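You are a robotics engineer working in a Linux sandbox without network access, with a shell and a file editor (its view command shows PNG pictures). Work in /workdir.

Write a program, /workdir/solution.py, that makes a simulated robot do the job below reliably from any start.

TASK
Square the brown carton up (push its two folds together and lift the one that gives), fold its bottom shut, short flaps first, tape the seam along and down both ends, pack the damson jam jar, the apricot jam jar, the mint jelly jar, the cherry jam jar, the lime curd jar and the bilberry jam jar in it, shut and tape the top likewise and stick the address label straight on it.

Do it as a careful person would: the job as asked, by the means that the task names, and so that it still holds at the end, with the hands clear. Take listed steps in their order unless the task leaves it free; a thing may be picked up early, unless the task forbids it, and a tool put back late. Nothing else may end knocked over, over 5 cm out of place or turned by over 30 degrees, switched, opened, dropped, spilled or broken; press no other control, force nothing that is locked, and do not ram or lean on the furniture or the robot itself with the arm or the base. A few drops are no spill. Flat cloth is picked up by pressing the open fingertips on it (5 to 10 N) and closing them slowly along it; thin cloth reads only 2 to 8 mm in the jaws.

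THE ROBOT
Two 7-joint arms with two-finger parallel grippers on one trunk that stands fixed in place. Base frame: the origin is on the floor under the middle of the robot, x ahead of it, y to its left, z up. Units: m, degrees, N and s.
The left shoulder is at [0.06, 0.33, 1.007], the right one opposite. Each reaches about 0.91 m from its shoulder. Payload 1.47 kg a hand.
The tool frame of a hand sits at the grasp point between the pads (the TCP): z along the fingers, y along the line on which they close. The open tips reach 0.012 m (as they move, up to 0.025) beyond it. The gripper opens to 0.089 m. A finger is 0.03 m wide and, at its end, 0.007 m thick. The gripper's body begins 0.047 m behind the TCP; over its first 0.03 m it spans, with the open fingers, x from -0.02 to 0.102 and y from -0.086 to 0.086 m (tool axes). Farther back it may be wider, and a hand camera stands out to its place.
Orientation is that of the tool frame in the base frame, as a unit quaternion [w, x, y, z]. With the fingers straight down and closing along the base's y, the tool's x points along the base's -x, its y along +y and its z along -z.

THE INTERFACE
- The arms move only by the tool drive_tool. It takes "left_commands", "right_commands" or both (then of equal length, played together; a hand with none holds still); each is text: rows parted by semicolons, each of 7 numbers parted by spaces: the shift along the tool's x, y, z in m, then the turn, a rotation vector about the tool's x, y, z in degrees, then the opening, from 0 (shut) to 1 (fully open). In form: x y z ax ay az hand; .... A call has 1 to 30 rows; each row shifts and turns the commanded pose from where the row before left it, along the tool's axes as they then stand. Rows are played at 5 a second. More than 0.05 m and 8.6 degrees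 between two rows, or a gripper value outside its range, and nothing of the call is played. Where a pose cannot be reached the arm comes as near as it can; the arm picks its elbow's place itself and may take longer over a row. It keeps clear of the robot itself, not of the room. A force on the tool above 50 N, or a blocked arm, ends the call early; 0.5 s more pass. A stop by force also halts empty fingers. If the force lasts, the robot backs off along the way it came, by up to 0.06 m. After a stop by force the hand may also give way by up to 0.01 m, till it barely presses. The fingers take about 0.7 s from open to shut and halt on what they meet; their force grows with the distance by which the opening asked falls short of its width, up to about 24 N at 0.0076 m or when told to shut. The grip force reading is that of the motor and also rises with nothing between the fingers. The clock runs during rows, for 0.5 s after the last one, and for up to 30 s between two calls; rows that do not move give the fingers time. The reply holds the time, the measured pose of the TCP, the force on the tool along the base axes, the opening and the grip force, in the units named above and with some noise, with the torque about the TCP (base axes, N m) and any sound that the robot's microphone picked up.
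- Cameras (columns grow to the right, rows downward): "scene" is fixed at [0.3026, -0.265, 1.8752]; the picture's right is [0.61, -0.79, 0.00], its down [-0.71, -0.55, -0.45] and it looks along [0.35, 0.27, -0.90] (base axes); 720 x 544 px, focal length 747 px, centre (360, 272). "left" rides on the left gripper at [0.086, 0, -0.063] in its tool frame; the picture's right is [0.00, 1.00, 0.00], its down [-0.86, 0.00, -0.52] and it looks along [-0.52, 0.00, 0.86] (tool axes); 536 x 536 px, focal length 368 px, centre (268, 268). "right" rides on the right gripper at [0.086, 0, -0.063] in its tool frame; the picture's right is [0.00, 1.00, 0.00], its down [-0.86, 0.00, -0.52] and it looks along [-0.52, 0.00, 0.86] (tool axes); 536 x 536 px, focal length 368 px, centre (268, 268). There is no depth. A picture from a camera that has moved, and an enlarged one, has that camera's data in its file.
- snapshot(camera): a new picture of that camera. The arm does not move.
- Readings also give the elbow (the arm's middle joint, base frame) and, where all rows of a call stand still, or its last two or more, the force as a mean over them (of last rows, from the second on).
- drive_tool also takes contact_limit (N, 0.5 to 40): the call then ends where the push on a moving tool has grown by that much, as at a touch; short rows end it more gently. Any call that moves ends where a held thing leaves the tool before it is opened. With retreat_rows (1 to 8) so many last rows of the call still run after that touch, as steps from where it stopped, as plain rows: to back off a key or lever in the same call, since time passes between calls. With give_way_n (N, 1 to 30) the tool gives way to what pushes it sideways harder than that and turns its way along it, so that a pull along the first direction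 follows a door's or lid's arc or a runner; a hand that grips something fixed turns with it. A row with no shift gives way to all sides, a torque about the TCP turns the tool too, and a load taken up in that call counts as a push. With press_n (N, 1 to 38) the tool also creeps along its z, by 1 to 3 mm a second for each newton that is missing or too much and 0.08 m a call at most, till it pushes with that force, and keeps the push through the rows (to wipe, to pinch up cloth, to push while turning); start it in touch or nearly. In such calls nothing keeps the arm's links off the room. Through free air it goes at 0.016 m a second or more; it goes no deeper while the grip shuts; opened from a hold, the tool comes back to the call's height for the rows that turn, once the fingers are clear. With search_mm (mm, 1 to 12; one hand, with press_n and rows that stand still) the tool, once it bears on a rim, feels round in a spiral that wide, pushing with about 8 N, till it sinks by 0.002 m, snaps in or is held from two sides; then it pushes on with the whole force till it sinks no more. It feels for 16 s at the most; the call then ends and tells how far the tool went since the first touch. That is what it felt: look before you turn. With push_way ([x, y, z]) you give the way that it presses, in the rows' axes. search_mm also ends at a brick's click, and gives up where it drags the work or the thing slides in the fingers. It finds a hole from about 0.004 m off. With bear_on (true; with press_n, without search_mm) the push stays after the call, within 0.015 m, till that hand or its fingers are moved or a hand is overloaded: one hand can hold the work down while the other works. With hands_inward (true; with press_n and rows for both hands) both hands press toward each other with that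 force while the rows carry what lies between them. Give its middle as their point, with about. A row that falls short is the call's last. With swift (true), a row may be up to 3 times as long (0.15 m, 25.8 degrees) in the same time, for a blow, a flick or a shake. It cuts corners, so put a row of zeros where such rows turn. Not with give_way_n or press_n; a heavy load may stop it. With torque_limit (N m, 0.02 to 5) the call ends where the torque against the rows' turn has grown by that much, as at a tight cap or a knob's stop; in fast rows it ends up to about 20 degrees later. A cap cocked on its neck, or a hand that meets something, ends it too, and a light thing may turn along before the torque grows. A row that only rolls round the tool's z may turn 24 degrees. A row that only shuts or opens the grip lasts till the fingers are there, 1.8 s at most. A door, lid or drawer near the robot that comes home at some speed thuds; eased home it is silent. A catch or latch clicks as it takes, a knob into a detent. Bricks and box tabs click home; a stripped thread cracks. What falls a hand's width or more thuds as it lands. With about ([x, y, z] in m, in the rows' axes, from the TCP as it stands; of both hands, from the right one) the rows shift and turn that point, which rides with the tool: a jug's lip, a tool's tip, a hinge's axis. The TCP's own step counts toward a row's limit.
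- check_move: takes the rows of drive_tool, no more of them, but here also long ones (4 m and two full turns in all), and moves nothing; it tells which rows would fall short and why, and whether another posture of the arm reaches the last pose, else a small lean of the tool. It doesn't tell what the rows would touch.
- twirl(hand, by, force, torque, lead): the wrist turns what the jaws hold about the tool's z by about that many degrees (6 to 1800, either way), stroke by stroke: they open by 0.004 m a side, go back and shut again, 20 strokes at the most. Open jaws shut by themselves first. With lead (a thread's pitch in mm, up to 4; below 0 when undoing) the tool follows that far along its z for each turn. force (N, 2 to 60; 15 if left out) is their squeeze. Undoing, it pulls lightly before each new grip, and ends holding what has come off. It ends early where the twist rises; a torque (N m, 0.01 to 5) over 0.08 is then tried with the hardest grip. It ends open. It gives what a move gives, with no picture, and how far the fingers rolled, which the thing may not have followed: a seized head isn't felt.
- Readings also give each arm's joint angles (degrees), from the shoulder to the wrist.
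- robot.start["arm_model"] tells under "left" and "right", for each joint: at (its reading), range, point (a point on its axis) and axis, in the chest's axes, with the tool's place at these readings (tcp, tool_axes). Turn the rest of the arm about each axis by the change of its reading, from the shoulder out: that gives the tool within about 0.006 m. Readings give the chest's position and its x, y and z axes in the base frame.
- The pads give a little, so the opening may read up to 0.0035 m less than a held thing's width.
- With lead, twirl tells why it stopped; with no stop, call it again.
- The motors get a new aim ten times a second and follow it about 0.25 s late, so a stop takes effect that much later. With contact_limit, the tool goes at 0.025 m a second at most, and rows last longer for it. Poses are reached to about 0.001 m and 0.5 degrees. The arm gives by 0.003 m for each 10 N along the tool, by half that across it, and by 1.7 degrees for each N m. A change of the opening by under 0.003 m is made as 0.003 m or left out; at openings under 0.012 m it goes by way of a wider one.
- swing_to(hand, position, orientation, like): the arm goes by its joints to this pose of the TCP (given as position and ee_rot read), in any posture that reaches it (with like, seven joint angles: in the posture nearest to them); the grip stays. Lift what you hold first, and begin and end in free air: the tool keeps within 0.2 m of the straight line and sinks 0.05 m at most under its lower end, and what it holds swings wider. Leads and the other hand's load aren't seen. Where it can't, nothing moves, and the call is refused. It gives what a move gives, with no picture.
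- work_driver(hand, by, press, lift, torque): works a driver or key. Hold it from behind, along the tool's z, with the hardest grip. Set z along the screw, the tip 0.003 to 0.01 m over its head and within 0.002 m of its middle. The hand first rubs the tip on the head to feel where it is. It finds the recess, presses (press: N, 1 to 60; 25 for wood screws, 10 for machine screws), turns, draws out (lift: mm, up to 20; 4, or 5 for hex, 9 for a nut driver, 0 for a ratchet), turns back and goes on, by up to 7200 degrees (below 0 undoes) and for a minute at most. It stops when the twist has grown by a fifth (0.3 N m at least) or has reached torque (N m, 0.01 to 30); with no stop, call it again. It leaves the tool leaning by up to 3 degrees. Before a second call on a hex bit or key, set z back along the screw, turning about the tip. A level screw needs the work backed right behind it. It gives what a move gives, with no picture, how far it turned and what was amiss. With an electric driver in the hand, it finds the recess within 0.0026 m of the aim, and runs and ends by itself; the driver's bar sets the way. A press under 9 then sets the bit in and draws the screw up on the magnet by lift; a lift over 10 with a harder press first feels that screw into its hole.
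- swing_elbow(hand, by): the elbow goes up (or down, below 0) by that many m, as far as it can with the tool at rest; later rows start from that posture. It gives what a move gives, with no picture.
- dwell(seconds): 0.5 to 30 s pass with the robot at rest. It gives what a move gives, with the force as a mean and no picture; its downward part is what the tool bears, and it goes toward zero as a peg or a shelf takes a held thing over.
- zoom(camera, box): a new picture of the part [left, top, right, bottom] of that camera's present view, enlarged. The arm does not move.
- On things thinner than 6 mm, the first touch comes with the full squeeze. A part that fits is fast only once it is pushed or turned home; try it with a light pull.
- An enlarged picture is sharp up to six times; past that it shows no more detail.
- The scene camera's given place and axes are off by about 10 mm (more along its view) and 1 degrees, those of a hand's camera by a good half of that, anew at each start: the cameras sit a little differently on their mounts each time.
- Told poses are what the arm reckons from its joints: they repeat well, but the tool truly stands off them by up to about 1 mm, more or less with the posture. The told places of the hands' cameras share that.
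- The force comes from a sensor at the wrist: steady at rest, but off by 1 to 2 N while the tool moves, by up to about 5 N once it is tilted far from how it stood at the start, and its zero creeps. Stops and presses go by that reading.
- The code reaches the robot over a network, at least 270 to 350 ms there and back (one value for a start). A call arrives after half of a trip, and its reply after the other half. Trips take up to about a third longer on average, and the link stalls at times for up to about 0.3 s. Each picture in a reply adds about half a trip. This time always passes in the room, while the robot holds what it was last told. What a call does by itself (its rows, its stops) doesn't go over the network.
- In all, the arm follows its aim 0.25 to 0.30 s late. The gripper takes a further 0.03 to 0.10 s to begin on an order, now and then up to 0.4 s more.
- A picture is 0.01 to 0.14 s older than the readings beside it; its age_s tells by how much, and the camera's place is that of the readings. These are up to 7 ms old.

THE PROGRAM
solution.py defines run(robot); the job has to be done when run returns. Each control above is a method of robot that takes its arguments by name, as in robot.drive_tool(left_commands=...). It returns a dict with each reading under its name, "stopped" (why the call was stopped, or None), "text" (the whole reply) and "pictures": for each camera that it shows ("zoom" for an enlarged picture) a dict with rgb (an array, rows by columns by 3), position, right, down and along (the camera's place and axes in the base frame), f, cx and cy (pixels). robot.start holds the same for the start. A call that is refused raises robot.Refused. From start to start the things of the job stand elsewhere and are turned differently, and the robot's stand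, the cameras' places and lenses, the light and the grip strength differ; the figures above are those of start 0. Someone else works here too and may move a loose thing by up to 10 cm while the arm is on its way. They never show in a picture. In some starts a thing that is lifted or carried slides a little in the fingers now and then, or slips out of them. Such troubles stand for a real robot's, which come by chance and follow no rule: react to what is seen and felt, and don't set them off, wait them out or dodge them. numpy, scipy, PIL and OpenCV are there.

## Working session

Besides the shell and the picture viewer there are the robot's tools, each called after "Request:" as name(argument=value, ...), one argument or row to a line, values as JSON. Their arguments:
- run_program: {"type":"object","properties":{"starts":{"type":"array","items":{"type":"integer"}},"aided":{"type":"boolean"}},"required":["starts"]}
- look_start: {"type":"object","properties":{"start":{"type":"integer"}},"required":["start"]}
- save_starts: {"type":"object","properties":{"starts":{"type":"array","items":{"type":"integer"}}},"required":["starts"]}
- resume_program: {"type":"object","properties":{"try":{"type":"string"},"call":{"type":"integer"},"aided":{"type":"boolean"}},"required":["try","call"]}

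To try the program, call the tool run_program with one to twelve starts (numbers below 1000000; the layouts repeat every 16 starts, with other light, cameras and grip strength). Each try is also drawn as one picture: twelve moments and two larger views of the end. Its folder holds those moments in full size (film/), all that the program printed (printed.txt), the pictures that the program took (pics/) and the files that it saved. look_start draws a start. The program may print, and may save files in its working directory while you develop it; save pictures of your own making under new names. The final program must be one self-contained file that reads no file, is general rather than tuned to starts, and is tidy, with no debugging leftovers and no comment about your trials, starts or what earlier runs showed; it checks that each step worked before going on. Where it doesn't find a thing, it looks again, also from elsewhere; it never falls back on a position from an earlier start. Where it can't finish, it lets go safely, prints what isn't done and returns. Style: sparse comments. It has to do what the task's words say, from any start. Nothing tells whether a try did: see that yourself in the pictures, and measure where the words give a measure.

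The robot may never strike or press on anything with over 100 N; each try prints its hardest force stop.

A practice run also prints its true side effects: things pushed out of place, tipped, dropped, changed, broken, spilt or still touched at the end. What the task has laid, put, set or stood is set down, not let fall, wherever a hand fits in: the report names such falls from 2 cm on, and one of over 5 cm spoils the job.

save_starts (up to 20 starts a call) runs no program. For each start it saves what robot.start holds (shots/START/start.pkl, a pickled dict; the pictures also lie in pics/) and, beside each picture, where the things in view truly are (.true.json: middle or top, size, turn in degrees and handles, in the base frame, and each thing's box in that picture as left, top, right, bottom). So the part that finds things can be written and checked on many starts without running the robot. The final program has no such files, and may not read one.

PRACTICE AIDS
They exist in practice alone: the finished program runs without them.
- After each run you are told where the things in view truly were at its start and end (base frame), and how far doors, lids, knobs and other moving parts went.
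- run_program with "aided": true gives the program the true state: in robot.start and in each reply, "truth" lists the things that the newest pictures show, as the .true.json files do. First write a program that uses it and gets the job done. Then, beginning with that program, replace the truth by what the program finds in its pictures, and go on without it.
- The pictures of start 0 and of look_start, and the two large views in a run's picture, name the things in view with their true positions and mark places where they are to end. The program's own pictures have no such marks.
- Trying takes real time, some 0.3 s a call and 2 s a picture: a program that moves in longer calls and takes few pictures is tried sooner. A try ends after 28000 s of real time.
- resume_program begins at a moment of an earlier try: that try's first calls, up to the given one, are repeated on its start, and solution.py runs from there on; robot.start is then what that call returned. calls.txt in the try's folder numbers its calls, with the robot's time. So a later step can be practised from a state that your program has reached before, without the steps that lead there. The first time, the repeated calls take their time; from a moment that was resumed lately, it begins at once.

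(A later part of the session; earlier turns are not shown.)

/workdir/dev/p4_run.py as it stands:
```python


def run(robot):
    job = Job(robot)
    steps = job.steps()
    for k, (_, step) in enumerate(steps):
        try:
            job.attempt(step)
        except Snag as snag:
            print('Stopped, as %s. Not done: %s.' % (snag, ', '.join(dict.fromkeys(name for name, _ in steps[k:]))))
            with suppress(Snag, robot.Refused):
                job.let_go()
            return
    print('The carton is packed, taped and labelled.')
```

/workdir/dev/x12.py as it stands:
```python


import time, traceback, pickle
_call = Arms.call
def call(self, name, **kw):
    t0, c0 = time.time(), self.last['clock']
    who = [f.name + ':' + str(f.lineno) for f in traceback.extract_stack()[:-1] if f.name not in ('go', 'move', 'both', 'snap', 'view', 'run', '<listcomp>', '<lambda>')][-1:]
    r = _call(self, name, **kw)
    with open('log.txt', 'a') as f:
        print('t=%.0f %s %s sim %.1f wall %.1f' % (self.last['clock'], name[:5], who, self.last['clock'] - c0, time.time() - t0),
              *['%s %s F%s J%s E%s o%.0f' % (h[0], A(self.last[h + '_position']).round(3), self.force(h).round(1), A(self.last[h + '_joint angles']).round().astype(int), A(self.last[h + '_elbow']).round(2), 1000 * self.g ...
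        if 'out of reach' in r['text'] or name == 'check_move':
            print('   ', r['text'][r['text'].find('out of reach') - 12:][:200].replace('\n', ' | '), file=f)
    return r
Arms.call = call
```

```bash
cd /workdir/dev; ls -la p*.py p*.v* x15.py x12.py; wc -l p0_core.py p1_vision.py p2_job.py p4_run.py; diff p2_job.v10 p2_job.py
```

```text
-rw-r--r-- 1 agent agent 12421 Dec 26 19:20 p0_core.py
-rw-r--r-- 1 agent agent 12393 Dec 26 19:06 p0_core.v10
-rw-r--r-- 1 agent agent 10290 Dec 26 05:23 p0_core.v3
-rw-r--r-- 1 agent agent 10338 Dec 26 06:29 p0_core.v4
-rw-r--r-- 1 agent agent 10338 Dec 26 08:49 p0_core.v5
-rw-r--r-- 1 agent agent 10778 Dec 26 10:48 p0_core.v6
-rw-r--r-- 1 agent agent 11088 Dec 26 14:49 p0_core.v7
-rw-r--r-- 1 agent agent 11088 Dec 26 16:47 p0_core.v8
-rw-r--r-- 1 agent agent 11107 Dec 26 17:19 p0_core.v9
-rw-r--r-- 1 agent agent 23060 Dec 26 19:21 p1_vision.py
-rw-r--r-- 1 agent agent 19441 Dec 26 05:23 p1_vision.v3
-rw-r--r-- 1 agent agent 19874 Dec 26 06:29 p1_vision.v4
-rw-r--r-- 1 agent agent 20276 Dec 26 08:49 p1_vision.v5
-rw-r--r-- 1 agent agent 21287 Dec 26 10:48 p1_vision.v6
-rw-r--r-- 1 agent agent 21287 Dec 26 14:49 p1_vision.v7
-rw-r--r-- 1 agent agent 21287 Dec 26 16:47 p1_vision.v8
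-rw-r--r-- 1 agent agent 21287 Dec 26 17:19 p1_vision.v9
-rw-r--r-- 1 agent agent 52275 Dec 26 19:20 p2_job.py
-rw-r--r-- 1 agent agent 33272 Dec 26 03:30 p2_job.v1
-rw-r--r-- 1 agent agent 47784 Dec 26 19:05 p2_job.v10
-rw-r--r-- 1 agent agent 37619 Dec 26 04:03 p2_job.v2
-rw-r--r-- 1 agent agent 37714 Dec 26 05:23 p2_job.v3
-rw-r--r-- 1 agent agent 39923 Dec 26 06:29 p2_job.v4
-rw-r--r-- 1 agent agent 41771 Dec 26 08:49 p2_job.v5
-rw-r--r-- 1 agent agent 46091 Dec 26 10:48 p2_job.v6
-rw-r--r-- 1 agent agent 46895 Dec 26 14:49 p2_job.v7
-rw-r--r-- 1 agent agent 47640 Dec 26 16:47 p2_job.v8
-rw-r--r-- 1 agent agent 47746 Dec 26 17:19 p2_job.v9
-rw-r--r-- 1 agent agent  6021 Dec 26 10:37 p3_dev.py
-rw-r--r-- 1 agent agent   445 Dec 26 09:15 p4_run.py
-rw-r--r-- 1 agent agent  1027 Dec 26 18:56 x12.py
-rw-r--r-- 1 agent agent  2048 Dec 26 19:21 x15.py
  315 p0_core.py
  459 p1_vision.py
 1004 p2_job.py
   14 p4_run.py
 1792 total
11c11,12
< HANDLE_WIDTH = 0.022
---
> GUN_MIDDLE = A([-0.135, 0.032, 0])
> HANDLE_WIDTH, HANDLE_DEPTH = 0.022, 0.031
150a152,175
> def gun_holds():
>     """Grips on the handle of the lying gun, in its own frame."""
>     kinds = (0, 0, 0), (0, 0, 180), (0, 28, 0), (0.01, -25, 180), (0, 45, 0), (0.035, -42, 180)
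>     return [(GUN_GRIP - [back, 0, TABLE - 4e-5 * abs(lean)], rot(Y, -lean) @ hanging(roll), 0.5) for back, lean, roll in kinds]
> 
> 
> def off_edge(side, roll):
>     """The hand's way that leans the gun from its edge toward a side."""
>     grip = GUN_GRIP - TABLE * Z
>     return [(grip + [0, side * 0.03 * sin(angle), 0.04 * sin(angle)], rot(X, -side * angle) @ hanging(roll), 0.6) for angle in range(0, 56, 11)]
> 
> 
> def end_over_end():
>     """The hand's way that raises the gun's tail over its nose and lowers it on the other side, where the handle pivots in the fingers."""
>     tail, length, half = -0.272, 0.2845, 0.029
>     way = []
>     for angle in range(0, 181, 12):
>         lean = np.interp(angle, [0, 120, 180], [20, -100, 0])
>         lift = np.interp(angle, [0, 36, 60, 108, 120, 168, 180], [0, 0, 0.008, 0.008, 0.003, 0.003, -0.002])
>         along = tail - length * cos(max(90, angle)) + half * (1 - sin(max(90, angle)))
>         way.append((A([along, GUN_GRIP[1], length * sin(angle) + half * abs(cos(angle)) + lift]), rot(Y, -lean) @ hanging(180), 0.5))
>     return way
> 
> 
331c356
<         gun, (label, whiteness) = find_gun(views), find_label(views)
---
>         (gun, _), (label, whiteness) = find_gun(views), find_label(views)
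373c398
<     def fixtures(self):
---
>     def fixtures(self, without=None):
376c401,403
<         clouds = [place(block([-0.057, -0.06, TABLE], [0.085, 0.06, FEEDER_TOP]), self.label), place(np.concatenate(gun), self.gun)]
---
>         clouds = [place(block([-0.057, -0.06, TABLE], [0.085, 0.06, FEEDER_TOP]), self.label)]
>         if without != 'tape gun':
>             clouds.append(place(np.concatenate(gun), self.gun))
383c410
<         clouds = [self.fixtures()] + [drum(p, JAR_WIDTH / 2) for name, p in (self.jars | self.packed).items() if name != without]
---
>         clouds = [self.fixtures(without)] + [drum(p, JAR_WIDTH / 2) for name, p in (self.jars | self.packed).items() if name != without]
739c766
<         """Looks at the tape gun from close by, and from higher up if it is not where it was."""
---
>         """Looks at the tape gun from close by, and from higher up if it is not where it was. Tells which side is up."""
741,742c768,770
<             seen = find_gun([self.look_down('right', place([[-0.16, 0.032, 0.78]], self.gun)[0], heading(self.gun[2]), height)])
<             if seen is not None:
---
>             view = self.look_down('right', place([[-0.16, 0.032, 0.78]], self.gun)[0], heading(wrap(self.gun[2], 180)), height)
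>             seen, up = find_gun([view])
>             if up:
745c773
<                     return
---
>                     return up
748,754c776,830
<     def fetch_gun(self):
<         """Brings the gun back to its place from beyond the upright hand's reach."""
<         leaning = lambda gun: (gun_grip(gun)[0], rot(Z, gun[2]) @ rot(Y, -28) @ hanging(0), 0.6)
<         self.arms.move('right', *backed(leaning(self.gun), 0.12))
<         self.lift('right', leaning(self.gun), HANDLE_WIDTH)
<         self.put('right', leaning(self.gun_home)[:2], 0.88)
<         self.gun = self.gun_home
---
>     def gun_room(self, gun, way, others):
>         at = seat(gun, TABLE)
>         return min(self.leaning_room('right', at(*goal), others) for goal in way)
> 
>     def tilt_gun(self, ways, width, others):
>         """Takes the gun along that one of the ways, given in its own frame, which leaves the most room."""
>         way = max(ways, key=lambda way: self.gun_room(self.gun, way, others))
>         if self.gun_room(self.gun, way, others) < 0.001:
>             raise Snag('there is no way to grip the tape gun')
>         first, *rest = (seat(self.gun, TABLE)(*goal) for goal in way)
>         self.travel('right', backed(first, 0.1), self.headroom())
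>         self.close_on('right', first, width)
>         self.arms.go({'right': [goal[:2] for goal in rest]}, step=0.02, turn=6, hold=1)
>         self.arms.release('right', 0.05)
>         self.arms.move('right', *backed(self.arms.aim['right'], 0.1))
> 
>     def shift_gun(self, aim, suits, others):
>         """Carries the lying gun to a free place near aim, if it can to one that suits."""
>         holds = [hold for hold in gun_holds() if self.gun_room(self.gun, [hold], others) > 0.001]
>         spots = self.spots[self.spots[:, 1] < -0.2][::11]
>         guns = [np.r_[place([-GUN_MIDDLE], [x, y, yaw])[0, :2], yaw] for x, y, _ in spots for yaw in range(-180, 180, 30)]
>         guns = [gun for gun in guns if rectangle_distance(others, np.r_[place([GUN_MIDDLE], gun)[0, :2], gun[2]], (0.16, 0.08)).min() > 0]
>         guns.sort(key=lambda gun: norm(place([GUN_MIDDLE], gun) - place([GUN_MIDDLE], aim)) + 0.002 * abs(wrap(gun[2] - aim[2])))
>         for gun in chain(filter(suits, [self.gun_home] + guns), guns):
>             for hold in holds:
>                 if self.gun_room(gun, [hold], others) > 0.003:
>                     goal = seat(self.gun, TABLE)(*hold)
>                     self.travel('right', backed(goal, 0.1), self.headroom())
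>                     self.lift('right', goal, HANDLE_WIDTH)
>                     self.put('right', seat(gun, TABLE)(*hold)[:2], 0.88)
>                     self.gun = gun
>                     return
>         raise Snag('there is no way to move the tape gun')
> 
>     def gun_is_handy(self, gun):
>         return abs(wrap(gun[2] - self.gun_home[2])) < 30 and self.reaches_gun(gun - 0.015 * X)
> 
>     def reaches_gun(self, gun):
>         return all(self.arms.reaches('right', *moved(gun_grip(gun, k), 0.08 * Z)) for k in (0, 1))
> 
>     def right_gun(self, up):
>         """Brings a gun that has fallen or been moved one step nearer to lying as it should."""
>         others = self.obstacles('tape gun')
>         low, high = self.spots.min(0) - 0.02, self.spots.max(0) + 0.02
>         on_table = lambda gun: all(np.all((low < end) & (end < high)) for end in place([[0, 0, LID], [-0.29, 0, LID]], gun))
>         turnable = lambda gun: on_table(gun) and self.gun_room(gun, end_over_end()[::3], others) > 0.01
>         if up == 'edge':
>             self.tilt_gun([off_edge(side, roll) for side in (-1, 1) for roll in (0, 180)], HANDLE_DEPTH, others)
>         elif up == 'hub':
>             self.shift_gun(self.gun_home, self.gun_is_handy, others)
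>         elif turnable(self.gun):
>             self.tilt_gun([end_over_end()], HANDLE_WIDTH, others)
>             self.gun = np.r_[place([[-0.23, 0.064, 0]], self.gun)[0, :2], wrap(self.gun[2] + 180)]
>         else:
>             self.shift_gun(A([0.55, -0.56, -90]) if self.gun[2] < 0 else A([0.6, -0.28, 90]), turnable, others)
759,765c835,844
<         reached = lambda gun: all(arms.reaches('right', *moved(gun_grip(gun, k), 0.08 * Z)) for k in (0, 1))
<         self.spot_gun()
<         if self.gun_home is None:
<             self.gun_home = next(filter(reached, self.gun - np.outer(np.arange(0, 0.2, 0.01), X)), self.gun)
<         if not reached(self.gun - 0.015 * X):
<             self.fetch_gun()
<             self.spot_gun()
---
>         for _ in range(ROUNDS):
>             up = self.spot_gun()
>             if self.gun_home is None:
>                 self.gun_home = next(filter(self.reaches_gun, self.gun - np.outer(np.arange(0, 0.2, 0.01), X)), self.gun)
>             if up == 'hub' and self.gun_is_handy(self.gun):
>                 break
>             self.right_gun(up)
>             arms.rest()
>         else:
>             raise Snag('the tape gun does not lie as it should')
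```

```bash
cd /workdir/dev; diff p1_vision.v9 p1_vision.py; diff p0_core.v10 p0_core.py; cat x15.py; cat p4_run.py
```

```text
7a8
> HANDLE = A([-0.24, 0.032, 0.78])
377,378c378,379
< def find_gun(views):
<     """Pose of the lying tape gun: its roller's place, and the way from its handle to there."""
---
> def find_hub(views):
>     """Pose of the tape gun that lies hub up: its roller's place, and the way from its handle to there."""
400a402,431
> 
> 
> def find_handle(views):
>     """Pose that the tape gun's handle gives it, and which of its sides is up: 'hub', 'plate' or 'edge'."""
>     plan = Plan(views, HANDLE[2])
>     red = np.clip(plan.red - 2 * np.maximum(plan.yellow, 0), 0, 0.6) * (plan.light > np.median(plan.light[plan.brown]) - 1.2)
>     grey = np.clip(0.35 - plan.red - plan.yellow, 0, 0.2) * (plan.light > 0)
>     middles = plan.places[(ndimage.minimum_filter(red, 3) > 0.25) & (plan.ys < 0.15)]
>     if not len(middles):
>         return None, None
>     poses = A([(x, y, yaw) for x, y, _ in middles for yaw in range(0, 360, 5)])
>     line = lambda image, start, end: plan.at(image, place(np.linspace((*start, 0), (*end, 0), 8), poses))
>     mean = lambda *where: line(*where).mean(1)
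>     bar = np.sort(line(red, (-0.048, 0), (0.048, 0)))[:, :3].mean(1) - np.maximum(*(mean(red, (-0.048, b), (0.048, b)) for b in (-0.028, 0.028)))
>     bar -= 0.5 * mean(red, (-0.072, -0.005), (-0.072, 0.005))
>     ups = {'hub': 0.3 * mean(red, (0.11, 0.026), (0.16, 0.026)),
>            'plate': np.minimum(mean(grey, (0.07, -0.005), (0.15, -0.005)), mean(red, (0.13, -0.047), (0.14, -0.06))),
>            'edge': 0.08 * mean(np.clip(plan.yellow, 0, 1), (0.09, 0), (0.18, 0))}
>     up = max(ups, key=lambda side: (bar + ups[side]).max())
>     best = (bar + ups[up]).argmax()
>     if bar[best] < 0.25:
>         return None, None
>     half = 0.015 if up == 'edge' else 0.011
>     pose, _ = Outline(sides(rectangle(0.04, -0.0545, half, -half, HANDLE[2]))[:3], A([0, 1, -1]), piece=0.022).fit(views, poses[best], 0.012, 6)
>     return np.r_[place([-HANDLE], pose)[0, :2], wrap(pose[2])], up
> 
> 
> def find_gun(views):
>     gun = find_hub(views)
>     return find_handle(views) if gun is None else (gun, 'hub')
5a6
> from itertools import chain

def run(robot):
    from PIL import Image
    job = Job(robot)
    arms = job.arms
    job.attempt(job.survey)
    job.attempt(job.make_room)
    job.state, job.carton, job.height = 'folded', job.work, ON_FLAPS
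    job.find_carton = lambda: None
    rng = np.random.default_rng(int(1e5 * abs(job.gun[1])))
    print('home', job.gun.round(2), end='; ')
    def back():
        roller = Roller(arms, job.work, UPRIGHT)
        check = job.take_gun()
        try:
            arms.move('right', *roller.beside, hold=1)
            check()
        finally:
            if 'right' in arms.holding:
                job.lay_gun_back()
    right = job.right_gun
    def logged(up):
        print('[%s %s]' % (up, job.gun.round(2)), end='')
        right(up)
    job.right_gun = logged
    def attempt(step):
        for job.retries in range(3):
            try:
                if job.retries:
                    job.let_go(); job.survey()
                return step()
            except Snag as e:
                print('{%.0f %s}' % (arms.last['clock'], e), end='')
        raise Snag('')
    job.attempt = attempt
    global ROUNDS
    ROUNDS = 5
    for k in range(3):
        try:
            roller = Roller(arms, job.work, UPRIGHT)
            job.take_gun()
            share = rng.uniform(0, 1)
            way = arms.trace({'right': [roller.beside]}, 0.04, 8)['right']
            n = 1 + int(share * (len(way) - 1))
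            arms.holding.pop('right')
            arms.go({'right': way[1:n] + [(p, R, 0.55) for p, R, _ in (way[n:] + way[-1:] * 3)[:4]]})
            job.let_go()
            Image.fromarray(np.uint8(arms.snap('scene')['rgb'])).save('drop_%d.png' % k)
            views = job.look_round()
            seen, up = find_gun(views)
            print('| drop %.1f' % share, up, None if seen is None else seen.round(2), end=' ')
            if seen is not None:
                job.gun = seen
            job.attempt(back)
            print('ok', end=' ')
        except Snag as e:
            print('FAIL', e)
            return


def run(robot):
    job = Job(robot)
    steps = job.steps()
    for k, (_, step) in enumerate(steps):
        try:
            job.attempt(step)
        except Snag as snag:
            print('Stopped, as %s. Not done: %s.' % (snag, ', '.join(dict.fromkeys(name for name, _ in steps[k:]))))
            with suppress(Snag, robot.Refused):
                job.let_go()
            return
    print('The carton is packed, taped and labelled.')
```

```bash
cd /workdir/dev; sed -n 1,560p p2_job.py
```

```text
JAR_WIDTH = 0.05
JAR_GRIP = 0.8
LEANS = (0, 15, 30, 45)
SLOTS = [(u, v) for u in (-0.042, 0.042) for v in (-0.056, 0, 0.056)]
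PACKED_LID = LID + 0.008
ON_FLAPS, UPRIGHT, LYING = 0.876, 0.7925, 0.828
WORK_YAW = -15
GUN_GRIP = A([-0.203, 0.032, 0.769])
GUN_MIDDLE = A([-0.135, 0.032, 0])
HANDLE_WIDTH, HANDLE_DEPTH = 0.022, 0.031
ROLLER = A([0.203, 0.032, 0])
ROLLER_RADIUS = 0.0125
TAIL = 0.007
ROUNDS = 8
FEEDER_TOP = 0.816
LABEL_END = A([0.04, 0.0435, HIGH])


def seat(pose, z, turn=np.eye(3)):
    """A function that takes a goal from a thing's own frame into the base frame."""
    axes = rot(Z, pose[2]) @ turn
    return lambda p, R, opening=None: (level(pose, z) + axes @ p, axes @ R, opening)


def pair(at, goals):
    return {h: at(*goal) for h, goal in goals.items()}


def moved(goal, by):
    return (goal[0] + by, *goal[1:])


def backed(goal, distance):
    return moved(goal, -distance * goal[1][:, 2])


def block(low, high, pitch=0.015):
    grids = [np.linspace(a, b, 2 + int((b - a) / pitch)) for a, b in zip(low, high)]
    return np.stack(np.meshgrid(*grids), -1).reshape(-1, 3)


def drum(top, radius):
    rim = ring(int(500 * radius)) * radius
    return top + np.concatenate([rim - depth * Z for depth in (0, 0.02, 0.04)] + [0.6 * rim[::2], 0.2 * rim[::6]])


def hand_distance(points, goals):
    """How near a hand comes to each of the points on its way through the goals."""
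    nearest = np.full(len(points), np.inf)
    for p, R, opening in goals:
        w = opening * STROKE / 2
        boxes = A([[[-0.016, w, -0.012], [0.016, w + 0.008, tip(opening)]], [[-0.016, w, -0.03], [0.016, w + 0.022, -0.012]],
                   [[-0.02, 0, -0.06], [0.02, w + 0.04, -0.03]], [[-0.04, 0, -0.3], [0.04, 0.05, -0.047]],
                   [[-0.057, 0, -0.121], [0, 0.03, -0.081]], [[0, 0, -0.095], [0.107, 0.045, -0.06]]])
        seen = (points - p) @ R
        seen[:, 1] = abs(seen[:, 1])
        outside = np.maximum(np.maximum(boxes[:, None, 0] - seen, seen - boxes[:, None, 1]), 0)
        nearest = np.minimum(nearest, norm(outside, axis=-1).min(0))
    return nearest


def clearance(points, goals):
    return hand_distance(points, goals).min(initial=1.0)


def rectangle_distance(points, pose, half):
    seen = (points - level(pose, 0)) @ rot(Z, pose[2])
    return norm(np.maximum(abs(seen[..., :2]) - half, 0), axis=-1)


def fold_grips(angle, squeeze):
    """The hands at the two folds of a carton that has opened by angle, measured from the left fold."""
    reach = tip(0.5)
    fold = A([0, -0.24 - 0.17 * cos(angle), 0.002 + 0.17 * sin(angle)])
    R = rot(X, np.degrees(np.arctan2(fold[2] - 0.004, -fold[1])) * -1) @ hanging(-90)
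    right = fold - R @ [squeeze - 0.015, 0, reach - 0.006 - 0.01 * min(1, angle / 60)]
    lean = 0.9 * max(0, angle - 45)
    L = rot(X, -lean) @ hanging(-90)
    height = 0.0025 + 0.03 * sin(lean)
    inward = squeeze + ((height - 0.004) * cos(angle) / sin(angle) if lean else 0)
    return {'left': (A([0, -inward, height]) - L @ [0.015, 0, reach], L, 0.5), 'right': (right, R, 0.5)}


def squaring(flat, advance, x):
    """The hands' goals that open the flat carton and bring it straight, and where it lies on the way."""
    start = np.r_[place([[0, 0.205, 0]], flat)[0, :2], flat[2]]
    end = A([x, flat[1] + 0.205 - advance, 0])
    steps, covered = [], []
    for angle in np.r_[2:16:1.2, 16:30:2.4, 30:105:3.7]:
        fold = start + (end - start) * (cos(2) - cos(angle)) / (cos(2) - cos(104))
        steps.append(pair(seat(fold, TABLE), fold_grips(angle, np.interp(angle, [16, 30, 60, 90], [0.014, 0.01, 0.004, 0.001]))))
        half = 0.12 + 0.085 * max(0, cos(angle))
        covered.append((np.r_[place([[0, -half, 0]], fold)[0, :2], fold[2]], (0.137, half)))
    return pair(seat(start, TABLE), fold_grips(2, -0.007)), steps, covered, end


def clasp(half, height, tilt, squeeze, camera):
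    """Fingertips on the walls at y = +-half, the hands leaning toward z by tilt and their cameras toward camera * z."""
    corner = 0.012 * np.sign(tilt)
    goals = {}
    for h, s in SIDE.items():
        R = frame(-s * cos(tilt) * Y - sin(tilt) * Z, camera * Z)
        goals[h] = A([0, s * (half + 0.004 - squeeze), height + corner]) - R @ [corner * camera, 0, tip(0.3) - 0.004], R, 0.3
    return goals


def flap_pinches(angle, opening, leans, beyond=0.0):
    """The hands at the edges of the long flaps, which stand outward by angle."""
    goals = {}
    for (h, s), lean in zip(SIDE.items(), leans):
        edge = A([0, s * 0.087, 0.0505]) + rot(X, -s * angle) @ [0, 0, 0.0865 + beyond]
        goals[h] = edge, rot(X, -s * min(angle, 66)) @ rot(Y, -lean) @ hanging(0), opening
    return goals


def on_flap(outward, along, angle, radius):
    """Place and normal on the outside of a flap that is folded in by angle."""
    hinge = outward * (0.121 if outward[0] else 0.087) + Z * (0.047 if outward[0] else 0.0505)
    normal = outward * cos(angle) + Z * sin(angle)
    return hinge + along + radius * (Z * cos(angle) - outward * sin(angle)) + 0.002 * normal, normal


def short_flap_pushes(angle, gap=0.0):
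    """The open left hand pushes the far flap, and ends astride both; the right one pushes the near flap."""
    L = rot(Y, -25 * max(0, 1 - angle / 80)) @ rot(X, -22) @ hanging(-90)
    p = touch(*on_flap(X, 0.022 * Y, angle, 0.0745), L, 0, gap)[0] + 0.013 * L[:, 2] + STROKE / 2 * L[:, 1]
    R = rot(Z, 15) @ rot(Y, -55) @ hanging(0)
    return {'left': (p, L, 1.0), 'right': touch(*on_flap(-X, 0.015 * Y, angle, 0.055), R, 0, gap)}


def long_flap_push(h, angle, gap=0.0):
    s = SIDE[h]
    return touch(*on_flap(s * Y, -0.02 * X, angle, 0.07), rot(X, -55 * s) @ hanging(0), 0, gap)


def fallen_grips():
    """Grips across a fallen jar, and whether the hand leans over the lid far enough to stand the jar up."""
    righting = [(A([0.012, 0, 0.006]), rot(Y, lean) @ hanging(roll)) for lean, roll in ((30, 0), (20, 0), (50, 180))]
    plain = [(R @ [0, 0, -0.012], R) for side in (0, -15, 15) for lean in (0, -20, 20, -40) for roll in (0, 180)
             for R in [rot(X, side) @ rot(Y, lean * cos(roll)) @ hanging(roll)]]
    return [((*grip, 0.75), k < len(righting)) for k, grip in enumerate(righting + plain)]


def gun_grip(gun, tipped=0.0):
    """The hand on the gun, which lies flat or is tipped up over its roller, up to a share of 1."""
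    turn = rot(Z, -25 * tipped) @ rot(Y, 25 * tipped) @ rot(X, 50 * tipped)
    return seat(gun, TABLE + 0.005 * tipped ** 2, turn)(GUN_GRIP - TABLE * Z, hanging(0))[:2]


def gun_holds():
    """Grips on the handle of the lying gun, in its own frame."""
    kinds = (0, 0, 0), (0, 0, 180), (0, 28, 0), (0.01, -25, 180), (0, 45, 0), (0.035, -42, 180)
    return [(GUN_GRIP - [back, 0, TABLE - 4e-5 * abs(lean)], rot(Y, -lean) @ hanging(roll), 0.5) for back, lean, roll in kinds]


def off_edge(side, roll):
    """The hand's way that leans the gun from its edge toward a side."""
    grip = GUN_GRIP - TABLE * Z
    return [(grip + [0, side * 0.03 * sin(angle), 0.04 * sin(angle)], rot(X, -side * angle) @ hanging(roll), 0.6) for angle in range(0, 56, 11)]


def end_over_end():
    """The hand's way that raises the gun's tail over its nose and lowers it on the other side, where the handle pivots in the fingers."""
    tail, length, half = -0.272, 0.2845, 0.029
    way = []
    for angle in range(0, 181, 12):
        lean = np.interp(angle, [0, 120, 180], [20, -100, 0])
        lift = np.interp(angle, [0, 36, 60, 108, 120, 168, 180], [0, 0, 0.008, 0.008, 0.003, 0.003, -0.002])
        along = tail - length * cos(max(90, angle)) + half * (1 - sin(max(90, angle)))
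        way.append((A([along, GUN_GRIP[1], length * sin(angle) + half * abs(cos(angle)) + lift]), rot(Y, -lean) @ hanging(180), 0.5))
    return way


class Roller:
    """Leads the tape gun's roller round the carton. A step is a place (u, z) on its outline,
    the way the outline faces there (0 at the far end, 90 on top) and the gun's tilt."""

    def __init__(self, arms, carton, height):
        self.arms, self.at, self.axes = arms, seat(carton, height), rot(Z, carton[2])
        self.offset, self.idle = np.zeros(3), np.zeros(3)
        self.step, self.torn = None, False
        # Held level and on edge, the gun rests on a finger and can't twist out of the grip.
        self.beside = seat(carton, 0.95)(A([0.05, -0.27, 0]), frame(Y, X))

    def goal(self, u, z, facing, tilt, push=0.0, gap=0.0):
        """The hand's goal for a step, allowing for how the arm gives under the push."""
        normal = A([cos(facing), 0, sin(facing)])
        R = frame(Y, A([sin(tilt), 0, -cos(tilt)]))
        give = push * (0.00065 * normal + 0.00135 * (normal @ R[:, 1]) * R[:, 1])
        return self.at(A([u, 0, z]) + (ROLLER_RADIUS + gap) * normal - give + self.offset - R @ ROLLER, R)

    def come(self):
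        self.step = LONG, 0.1, 0, 12
        over = self.goal(*self.step, gap=0.02)
        self.arms.go({'right': [self.arms.within_reach('right', *goal[:2]) for goal in (moved(over, A([-0.05, -0.2, 0.02])), over)]}, hold=1)

    def roll(self, *steps, push=6.0):
        """Rolls through the steps, then corrects the way by the push that is felt. Tells that push."""
        self.step = _, _, facing, tilt = steps[-1]
        self.arms.go({'right': [self.goal(*step, push) for step in steps]}, step=0.008, turn=4, hold=2)
        normal = A([cos(facing), 0, sin(facing)])
        felt = (self.arms.force('right') - self.idle) @ self.axes @ normal
        self.offset += normal * np.clip(felt - push, -5, 5) * (0.00065 + 0.00135 * cos(facing - tilt) ** 2) * 0.8
        return felt

    def bear(self, step, push):
        """Feels for the carton till the roller pushes on it."""
        for _ in range(6):
            felt = self.roll(step, push=push)
            if felt > 0.8 * push:
                return
        if felt < 0.4 * push:
            raise Snag('the roller does not meet the carton')

    def climb(self):
        """Sticks the tape to the far end and takes it up onto the top."""
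        self.arms.move('right', *self.goal(LONG, TAIL, 0, 8, gap=0.018), hold=3)
        self.idle = self.arms.force('right')
        self.arms.heard.clear()
        self.roll((LONG, TAIL, 0, 6), push=1.5)
        self.bear((LONG, TAIL, 0, 6), 6)
        self.roll((LONG, 0.025, 0, 6))
        if 'rip' not in self.arms.heard:
            raise Snag('the tape does not stick')
        self.roll(*[(LONG, HIGH, facing, 6) for facing in (0, 30, 60)])
        self.roll((LONG, HIGH, 90, 6), (0.106, HIGH, 90, 6))
        self.bear((0.1, HIGH, 90, 6), 6)
        self.roll((0.06, HIGH, 90, 10))

    def descend(self):
        """Takes the tape down the near end, and tips the gun till its blade cuts."""
        # A hard push would lock the roller on the corner, so it goes round lightly.
        corner = [(-0.118, HIGH, 90, 63, 5), (-0.12, HIGH, 115, 65, 4), (-LONG, 0.049, 145, 67, 2.5),
                  (-LONG, 0.049, 175, 68, 1), (-LONG, 0.042, 180, 68, 1)]
        self.arms.go({'right': [self.goal(*step) for step in corner]}, step=0.008, turn=4)
        self.bear((-LONG, 0.042, 180, 68), 5)
        self.roll((-LONG, 0.02, 180, 68), push=5)
        self.torn = 'snap' in self.arms.heard
        self.roll((-LONG, TAIL, 180, 68), push=5)
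        self.arms.heard.clear()
        self.arms.go({'right': [self.goal(-LONG, TAIL, 180, tilt, push) for tilt, push in ((62, 3), (56, 2), (50, 1), (44, 1), (38, 1))]})
        for z, tilt, push in ((TAIL, 34, 1), (TAIL, 31, 1), (0.009, 30, 3), (0.012, 28, 5)):
            self.step = -LONG, z, 180, tilt
            self.arms.move('right', *self.goal(*self.step, push), turn=5, hold=1)
            if self.arms.heard[-1:] == ['snap']:
                return
        raise Snag('the tape is not cut')

    def leave(self):
        way = [self.beside]
        if self.step:
            u, _, facing, tilt = self.step
            away = self.goal(u, 0.13, facing, tilt, gap=0.03)
            way[:0] = self.goal(*self.step, gap=0.025), away, moved(away, A([-0.8 * u, -0.2, 0]))
        self.arms.go({'right': [self.arms.within_reach('right', *goal[:2]) for goal in way]})


class Job:
    def __init__(self, robot):
        self.arms = Arms(robot)
        self.mounts = {h: np.zeros(6) for h in SIDE}
        self.jars, self.packed = {}, {}
        self.work = self.gun = self.gun_home = self.label = self.carton = self.height = None
        self.state = 'flat'
        self.retries = 0

    # Looking

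    def view(self, h):
        return View(self.arms.snap(h), h, self.arms.gap(h), self.mounts[h])

    def aside(self, h):
        """Shifts the cameras' places for a second look."""
        return A([(0, 0, 0), (0.03, 0.04 * SIDE[h], 0), (-0.04, -0.02 * SIDE[h], 0.02)][self.retries % 3])

    def look_round(self):
        """Pictures of the whole table, from four places for each hand."""
        self.arms.rest()
        ways = {}
        for h, s in SIDE.items():
            ways[h] = [viewpoint(self.aside(h) + [0.56, 0.42 * s, 1.22], [0.6, 0.33 * s, TABLE], -s * Y),
                       viewpoint(self.aside(h) + [0.46, 0.25 * s, 1.27], [0.53, 0.25 * s, TABLE], X),
                       viewpoint(self.aside(h) + [0.52, 0.44 * s, 1.2], [0.58, 0.55 * s, TABLE], s * Y),
                       viewpoint(self.aside(h) + [0.54, 0.16 * s, 1.2], [0.6, 0.26 * s, TABLE], s * Y)][::s]
        views = []
        for k in range(4):
            self.arms.go({h: [(*ways[h][k], 1.0)] for h in SIDE}, hold=1)
            views += [self.view(h) for h in SIDE]
        self.arms.rest()
        return views

    def look_down(self, h, target, top, height=0.3):
        eye = target + height * Z + self.aside(h)
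        while not self.arms.reaches(h, *viewpoint(eye, target, top)):
            eye = eye + 0.02 * unit(level(self.arms.shoulder[h] - eye, 0))
        self.arms.move(h, *viewpoint(eye, target, top), 1.0, hold=1)
        return self.view(h)

    def look_at_carton(self):
        middle = level(self.carton, self.height)
        goals = {h: viewpoint(middle + [-0.12, 0.24 * s, 0.3] + self.aside(h), middle, Z) for h, s in SIDE.items()}
        self.arms.go({h: [self.arms.raised(h, goal[0][2]), (*goal, 1.0)] for h, goal in goals.items()}, hold=1)
        return [self.view(h) for h in SIDE]

    def find_carton(self):
        """Finds the carton in the state that it should be in. Gives the pictures."""
        for _ in range(3):
            views = self.look_at_carton()
            if self.state == 'tube':
                pose, fit = find_tube(views, self.carton)
            else:
                outline = box_outline(self.state, self.height)
                pose, fit = max((outline.fit(views, self.carton, *span) for span in ((0.02, 6), (0.12, 20))), key=lambda f: f[1])
            if fit < 0.38:
                raise Snag('the carton is not to be seen as it should be')
            shift, self.carton = norm((pose - self.carton)[:2]), pose
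            if shift < 0.04:
                break
        return views

    def name_jars(self, views):
        """Gives each jar that is not packed yet the place of the lid that matches its colour best. Tells whether all have one."""
        groups = gather([lid for view in views for lid in find_lids(view)], 0.02)
        groups = [g for g in groups if all(norm(g[0][0] - p) > 0.03 for p in self.packed.values())]
        names = [name for name in JARS if name not in self.packed]
        costs = A([[mismatch(name, [hue for _, hue in g]) + 10 / len(g) for g in groups] for name in names]).reshape(len(names), len(groups))
        self.jars = {names[i]: np.median([c for c, _ in groups[k]], 0) for i, k in zip(*linear_sum_assignment(costs))}
        return len(self.jars) == len(names)

    def follow_jars(self, view):
        """Notes where the jars in a picture stand now. Tells their names."""
        lids = [lid for lid in find_lids(view) if all(norm(lid[0] - p) > 0.03 for p in self.packed.values())]
        names = list(self.jars)
        costs = A([[mismatch(name, [hue]) + 300 * norm(c - self.jars[name]) for c, hue in lids] for name in names])
        seen = {names[i]: lids[k][0] for i, k in zip(*linear_sum_assignment(np.minimum(costs, 50))) if costs[i, k] < 50}
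        self.jars.update(seen)
        return list(seen)

    def calibrate(self, views):
        """Adds a close look at a lid with each camera, which tells its distance well."""
        if not self.name_jars(views):
            raise Snag('not all jars are to be seen')
        close = []
        for h, s in SIDE.items():
            lid = min(self.jars.values(), key=lambda p: norm(p - [0.55, 0.3 * s, LID]))
            close.append(self.look_down(h, lid - 0.03 * X, X, 0.2))
            self.arms.rest()
        self.mounts = fit_mounts(views + close)

    def find_things(self, views):
        """Finds all but the jars; the first time, it also calibrates the cameras and chooses where to work."""
        if self.work is None:
            self.calibrate(views)
        (gun, _), (label, whiteness) = find_gun(views), find_label(views)
        self.gun = self.gun if gun is None else gun
        self.label = label if whiteness > 0.9 else self.label
        if self.gun is None or self.label is None:
            raise Snag('the tape gun or the label is not to be seen')
        if self.state == 'flat':
            self.flat, fit = find_flat(views)
            if fit < 0.18:
                raise Snag('the flat carton is not to be seen')
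        else:
            self.find_carton()
        if self.work is None:
            plan = Plan(views)
            edge = plan.front_edge()
            self.card, self.spots = plan.card(), plan.free_top(edge)
            self.work = A([np.clip(edge + 0.135, 0.555, 0.6), 0.01, WORK_YAW])

    def find_fallen_jar(self, views):
        """Takes close looks at the places where a jar may lie on its side."""
        blots = A(Plan(views, FALLEN + 0.01).blots())
        distance = lambda points: KDTree(points[:, :2]).query(blots[:, :2])[0]
        fits = [find_fallen(views, p) for p in blots[(distance(self.obstacles()) > 0.015) & (distance(self.spots) < 0.06)]]
        for near, _ in sorted(fits, key=lambda f: -f[1])[:4]:
            view = self.look_down('left' if near[1] > 0 else 'right', level(near, FALLEN) - 0.02 * X, X, 0.26)
            self.arms.rest()
            pose, fit = find_fallen([view], near)
            if fit > 0.68 and all(norm((lid - near)[:2]) > 0.04 for lid, _ in find_lids(view)):
                return pose
        raise Snag('not all jars are to be seen')

    def survey(self):
        """Finds all the things on the table, and stands up a jar that has fallen over."""
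        for _ in range(ROUNDS):
            views = self.look_round()
            self.find_things(views)
            if self.name_jars(views):
                return
            self.stand_jar(self.find_fallen_jar(views))
        raise Snag('a jar does not stay upright')

    # Keeping clear

    def fixtures(self, without=None):
        """Points on the things that stay where they are."""
        gun = [block([-0.295, 0.021, 0.76], [-0.16, 0.043, 0.785]), block([-0.06, -0.013, 0.76], [0.013, 0.03, HUB[2]]), drum(HUB, 0.054)]
        clouds = [place(block([-0.057, -0.06, TABLE], [0.085, 0.06, FEEDER_TOP]), self.label)]
        if without != 'tape gun':
            clouds.append(place(np.concatenate(gun), self.gun))
        if self.card is not None:
            foot = np.linspace(*self.card, 30)
            clouds += [foot + up * A([0.3, 0, 1]) for up in np.arange(0, 0.28, 0.015)]
        return np.concatenate(clouds)

    def obstacles(self, without=None):
        clouds = [self.fixtures(without)] + [drum(p, JAR_WIDTH / 2) for name, p in (self.jars | self.packed).items() if name != without]
        if self.state != 'flat':
            outline = tube_outline(90) if self.state == 'tube' else box_outline(self.state, self.height)
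            clouds.append(place(outline.pieces.reshape(-1, 3), self.carton))
        return np.concatenate(clouds)

    def plan_squaring(self):
        """The least shift of the flat carton, and the least advance of its left fold, that leave the hands room."""
        fixtures = self.fixtures()
        shifts = sorted(block([-0.1, -0.12, 0], [0.04, 0.12, 0], 0.0201), key=norm)
        for shift in [np.zeros(3)] + shifts:
            for advance in (0.15, 0.2):
                ready, steps, covered, _ = squaring(self.flat + shift, advance, self.work[0])
                goals = [(h, goal) for step in [ready] + steps[::3] for h, goal in step.items()]
                if all(self.arms.reaches(h, *goal) for h, goal in goals) and clearance(fixtures, [g for _, g in goals]) > 0.008:
                    return shift, advance, [g for _, g in goals], covered
        raise Snag('there is no room to open the carton')

    def in_the_way(self, spots, goals=(), covered=(), margin=0.0):
        rooms = [hand_distance(spots - 0.023 * Z, goals) - 0.043, rectangle_distance(spots, self.work, (0.5, 0.17)) - 0.06,
                 norm((spots - place([GUN_GRIP], self.gun))[:, :2], axis=1) - 0.1]
        return np.min(rooms + [rectangle_distance(spots, pose, half) - 0.035 for pose, half in covered], 0) < margin

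    # Jars

    def jar_grips(self, h, spot, lean):
        out = azimuth(spot - self.arms.shoulder[h])
        for turn in np.arange(-60, 61, 10) if lean else np.arange(-90, 91, 15):
            p, R = level(spot, JAR_GRIP - 0.01 * lean / 45), rot(Z, out + turn) @ rot(Y, -lean) @ hanging(0)
            if self.arms.reaches(h, p + 0.09 * Z, R) and norm(self.arms.stretch(h, p, R)) > 0.27:
                yield (p, R, 0.85), 2e-5 * abs(turn)
                yield (p, R, 0.7), 2e-5 * abs(turn) + 0.008

    def best_grip(self, name, spot, hands, leans):
        """Hand, goal and lean for holding a jar at spot, and how much room there is."""
        others = self.obstacles(name)
        others = others[norm(others - spot, axis=1) < 0.35]
        choices = []
        for h in hands:
            for lean in leans:
                for goal, cost in self.jar_grips(h, spot, lean):
                    room = clearance(others, [goal, backed(goal, 0.03), backed(goal, 0.06)])
                    merit = min(room, 0.016) - 1e-4 * lean - cost + 0.02 * SIDE[h] * spot[1]
                    choices.append((merit, h, goal, lean, room))
        return max(choices, key=lambda c: c[0])[1:] if choices else (None, None, 0, -1)

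    def travel(self, h, goal, height, **options):
        """Goes to the goal no lower than height."""
        over = self.arms.within_reach(h, level(goal[0], max(goal[0][2], height)), goal[1])
        self.arms.insist(h, [over, goal], [self.arms.raised(h, height)], **options)

    def pick_jar(self, name, leans):
        """Looks at the jar from close by, follows it if it has moved, and lifts it."""
        arms = self.arms
        for _ in range(4):
            spot = self.jars[name]
            h, goal, lean, room = self.best_grip(name, spot, SIDE, leans)
            if room < 0.002:
                raise Snag('there is no way to grip the %s jar' % name)
            for other, s in SIDE.items():
                if other != h and (s * arms.aim[other][0][1] < 0.25 or arms.aim[other][0][2] < 0.88):
                    self.travel(other, (A([0.42, 0.33 * s, 1.05]), hanging(0)), 1.0)
            self.travel(h, backed(goal, 0.11), self.headroom(), hold=1)
            if name not in self.follow_jars(self.view(h)):
                raise Snag('the %s jar is not where it was' % name)
            if norm(self.jars[name] - spot) < 0.008:
                break
        else:
            raise Snag('the %s jar does not stay put' % name)
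        self.lift(h, moved(goal, self.jars[name] - spot), JAR_WIDTH)
        return h, lean

    def close_on(self, h, goal, width):
        self.arms.move(h, *backed(goal, 0.055))
        if self.arms.move(h, *goal, contact_limit=6):
            raise Snag('something is in the way of the %s hand' % h)
        self.arms.grip(h, width)

    def lift(self, h, goal, width):
        self.close_on(h, goal, width)
        self.arms.move(h, goal[0] + 0.07 * Z, step=0.02)

    def headroom(self):
        return 0.92 if self.state == 'flat' else 1.0

    def set_down(self, h, goal, clear, touch=3):
        """Lowers a held thing from clear above the goal till it stands. Tells how much too high it is."""
        self.arms.move(h, *moved(goal, clear * Z)[:2])
        self.arms.move(h, *moved(goal, -0.008 * Z)[:2], step=0.005, contact_limit=touch)
        return self.arms.pose(h)[0][2] - goal[0][2]

    def put(self, h, goal, height):
        """Carries the held thing to the goal and leaves it there."""
        self.travel(h, moved(goal, 0.09 * Z)[:2], height)
        self.leave(h, goal)

    def leave(self, h, goal):
        arms = self.arms
        self.set_down(h, goal, 0.03)
        arms.release(h, arms.holding[h] + 0.014)
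        arms.move(h, *backed(goal, 0.1)[:2])

    def park(self, name, blocked):
        """Moves the jar to a free place, from where the upright hand can take it later."""
        h, lean = self.pick_jar(name, LEANS)
        spots = self.spots[~blocked]
        spots = spots[[self.arms.reaches(h, level(p, 0.93), hanging(0)) for p in spots]]
        room = KDTree(self.obstacles(name)[:, :2]).query(spots[:, :2])[0]
        merit = np.minimum(room, 0.075) - 0.08 * norm(spots - self.jars[name], axis=1)
        for k in np.argsort(-merit)[:60]:
            _, goal, _, gap = self.best_grip(name, spots[k], [h], [lean])
            if room[k] > 0.036 and gap > 0.008:
                self.put(h, goal, self.headroom() - 0.035)
                self.jars[name] = level(goal[0], LID)
                return
        raise Snag('there is no free place for the %s jar' % name)

    def leaning_room(self, h, goal, others):
        """How much room the hand and its wrist have on the way to the goal."""
        p, R, _ = goal
        arms = self.arms
        if not (arms.reaches(h, p, R) and arms.reaches(h, *backed(goal, 0.1))) or norm(arms.stretch(h, p, R)) < 0.27 or abs(arms.wound(h, p, R)) > 135:
            return -1
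        return min(clearance(others, [backed(goal, d) for d in (0, 0.05, 0.1)]), norm(others - p + WRIST * R[:, 2], axis=1).min() - 0.08)

    def stand_jar(self, jar):
        """Stands a fallen jar up. If the hand has no room to lean over its lid, it lays it where there is."""
        others, grips = self.obstacles(), fallen_grips()
        choices = [(self.leaning_room(h, seat(jar, FALLEN)(*grip), others), h, grip, rights) for h in SIDE for grip, rights in grips]
        room, h, grip, rights = max(choices, key=lambda c: (min(c[0], 0.006), c[3], SIDE[c[1]] * jar[1] > 0, min(c[0], 0.012)))
        if room < 0.001:
            raise Snag('there is no way to grip the fallen jar')
        inside = np.minimum(self.spots - self.spots.min(0), self.spots.max(0) - self.spots)[:, :2].min(1) > 0.03
        merit = np.minimum(KDTree(others[:, :2]).query(self.spots[:, :2])[0], 0.1) - 0.08 * norm(self.spots - level(jar, LID), axis=1)
        height, turn, needs = (LID - 0.0325, rot(Y, -90), [grip]) if rights else (FALLEN, np.eye(3), [grip, grips[0][0]])
        for spot in self.spots[np.argsort(0.04 * self.in_the_way(self.spots) - inside - merit)[:2000:7]]:
            seats = [seat([*spot[:2], yaw], height, turn) for yaw in range(0, 360, 30)]
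            goals = [at(*grip) for at in seats if all(self.leaning_room(h, at(*need), others) > 0.012 for need in needs)]
            if goals:
                goal = seat(jar, FALLEN)(*grip)
                self.travel(h, backed(goal, 0.1), self.headroom())
                self.lift(h, goal, JAR_WIDTH)
                # Pointing straight away from the shoulder, a low hand would have to flip its wrist.
                return self.put(h, min(goals, key=lambda g: abs(abs(self.arms.wound(h, *g[:2])) - 60 * rights)), self.headroom())
        raise Snag('there is no free place for the fallen jar')

    def awkward(self, name):
        return self.best_grip(name, self.jars[name], SIDE, [0])[3] < 0.005

    def make_room(self):
        """Moves jars that stand in the way or out of easy reach to the sides, and the flat carton clear of the rest."""
```

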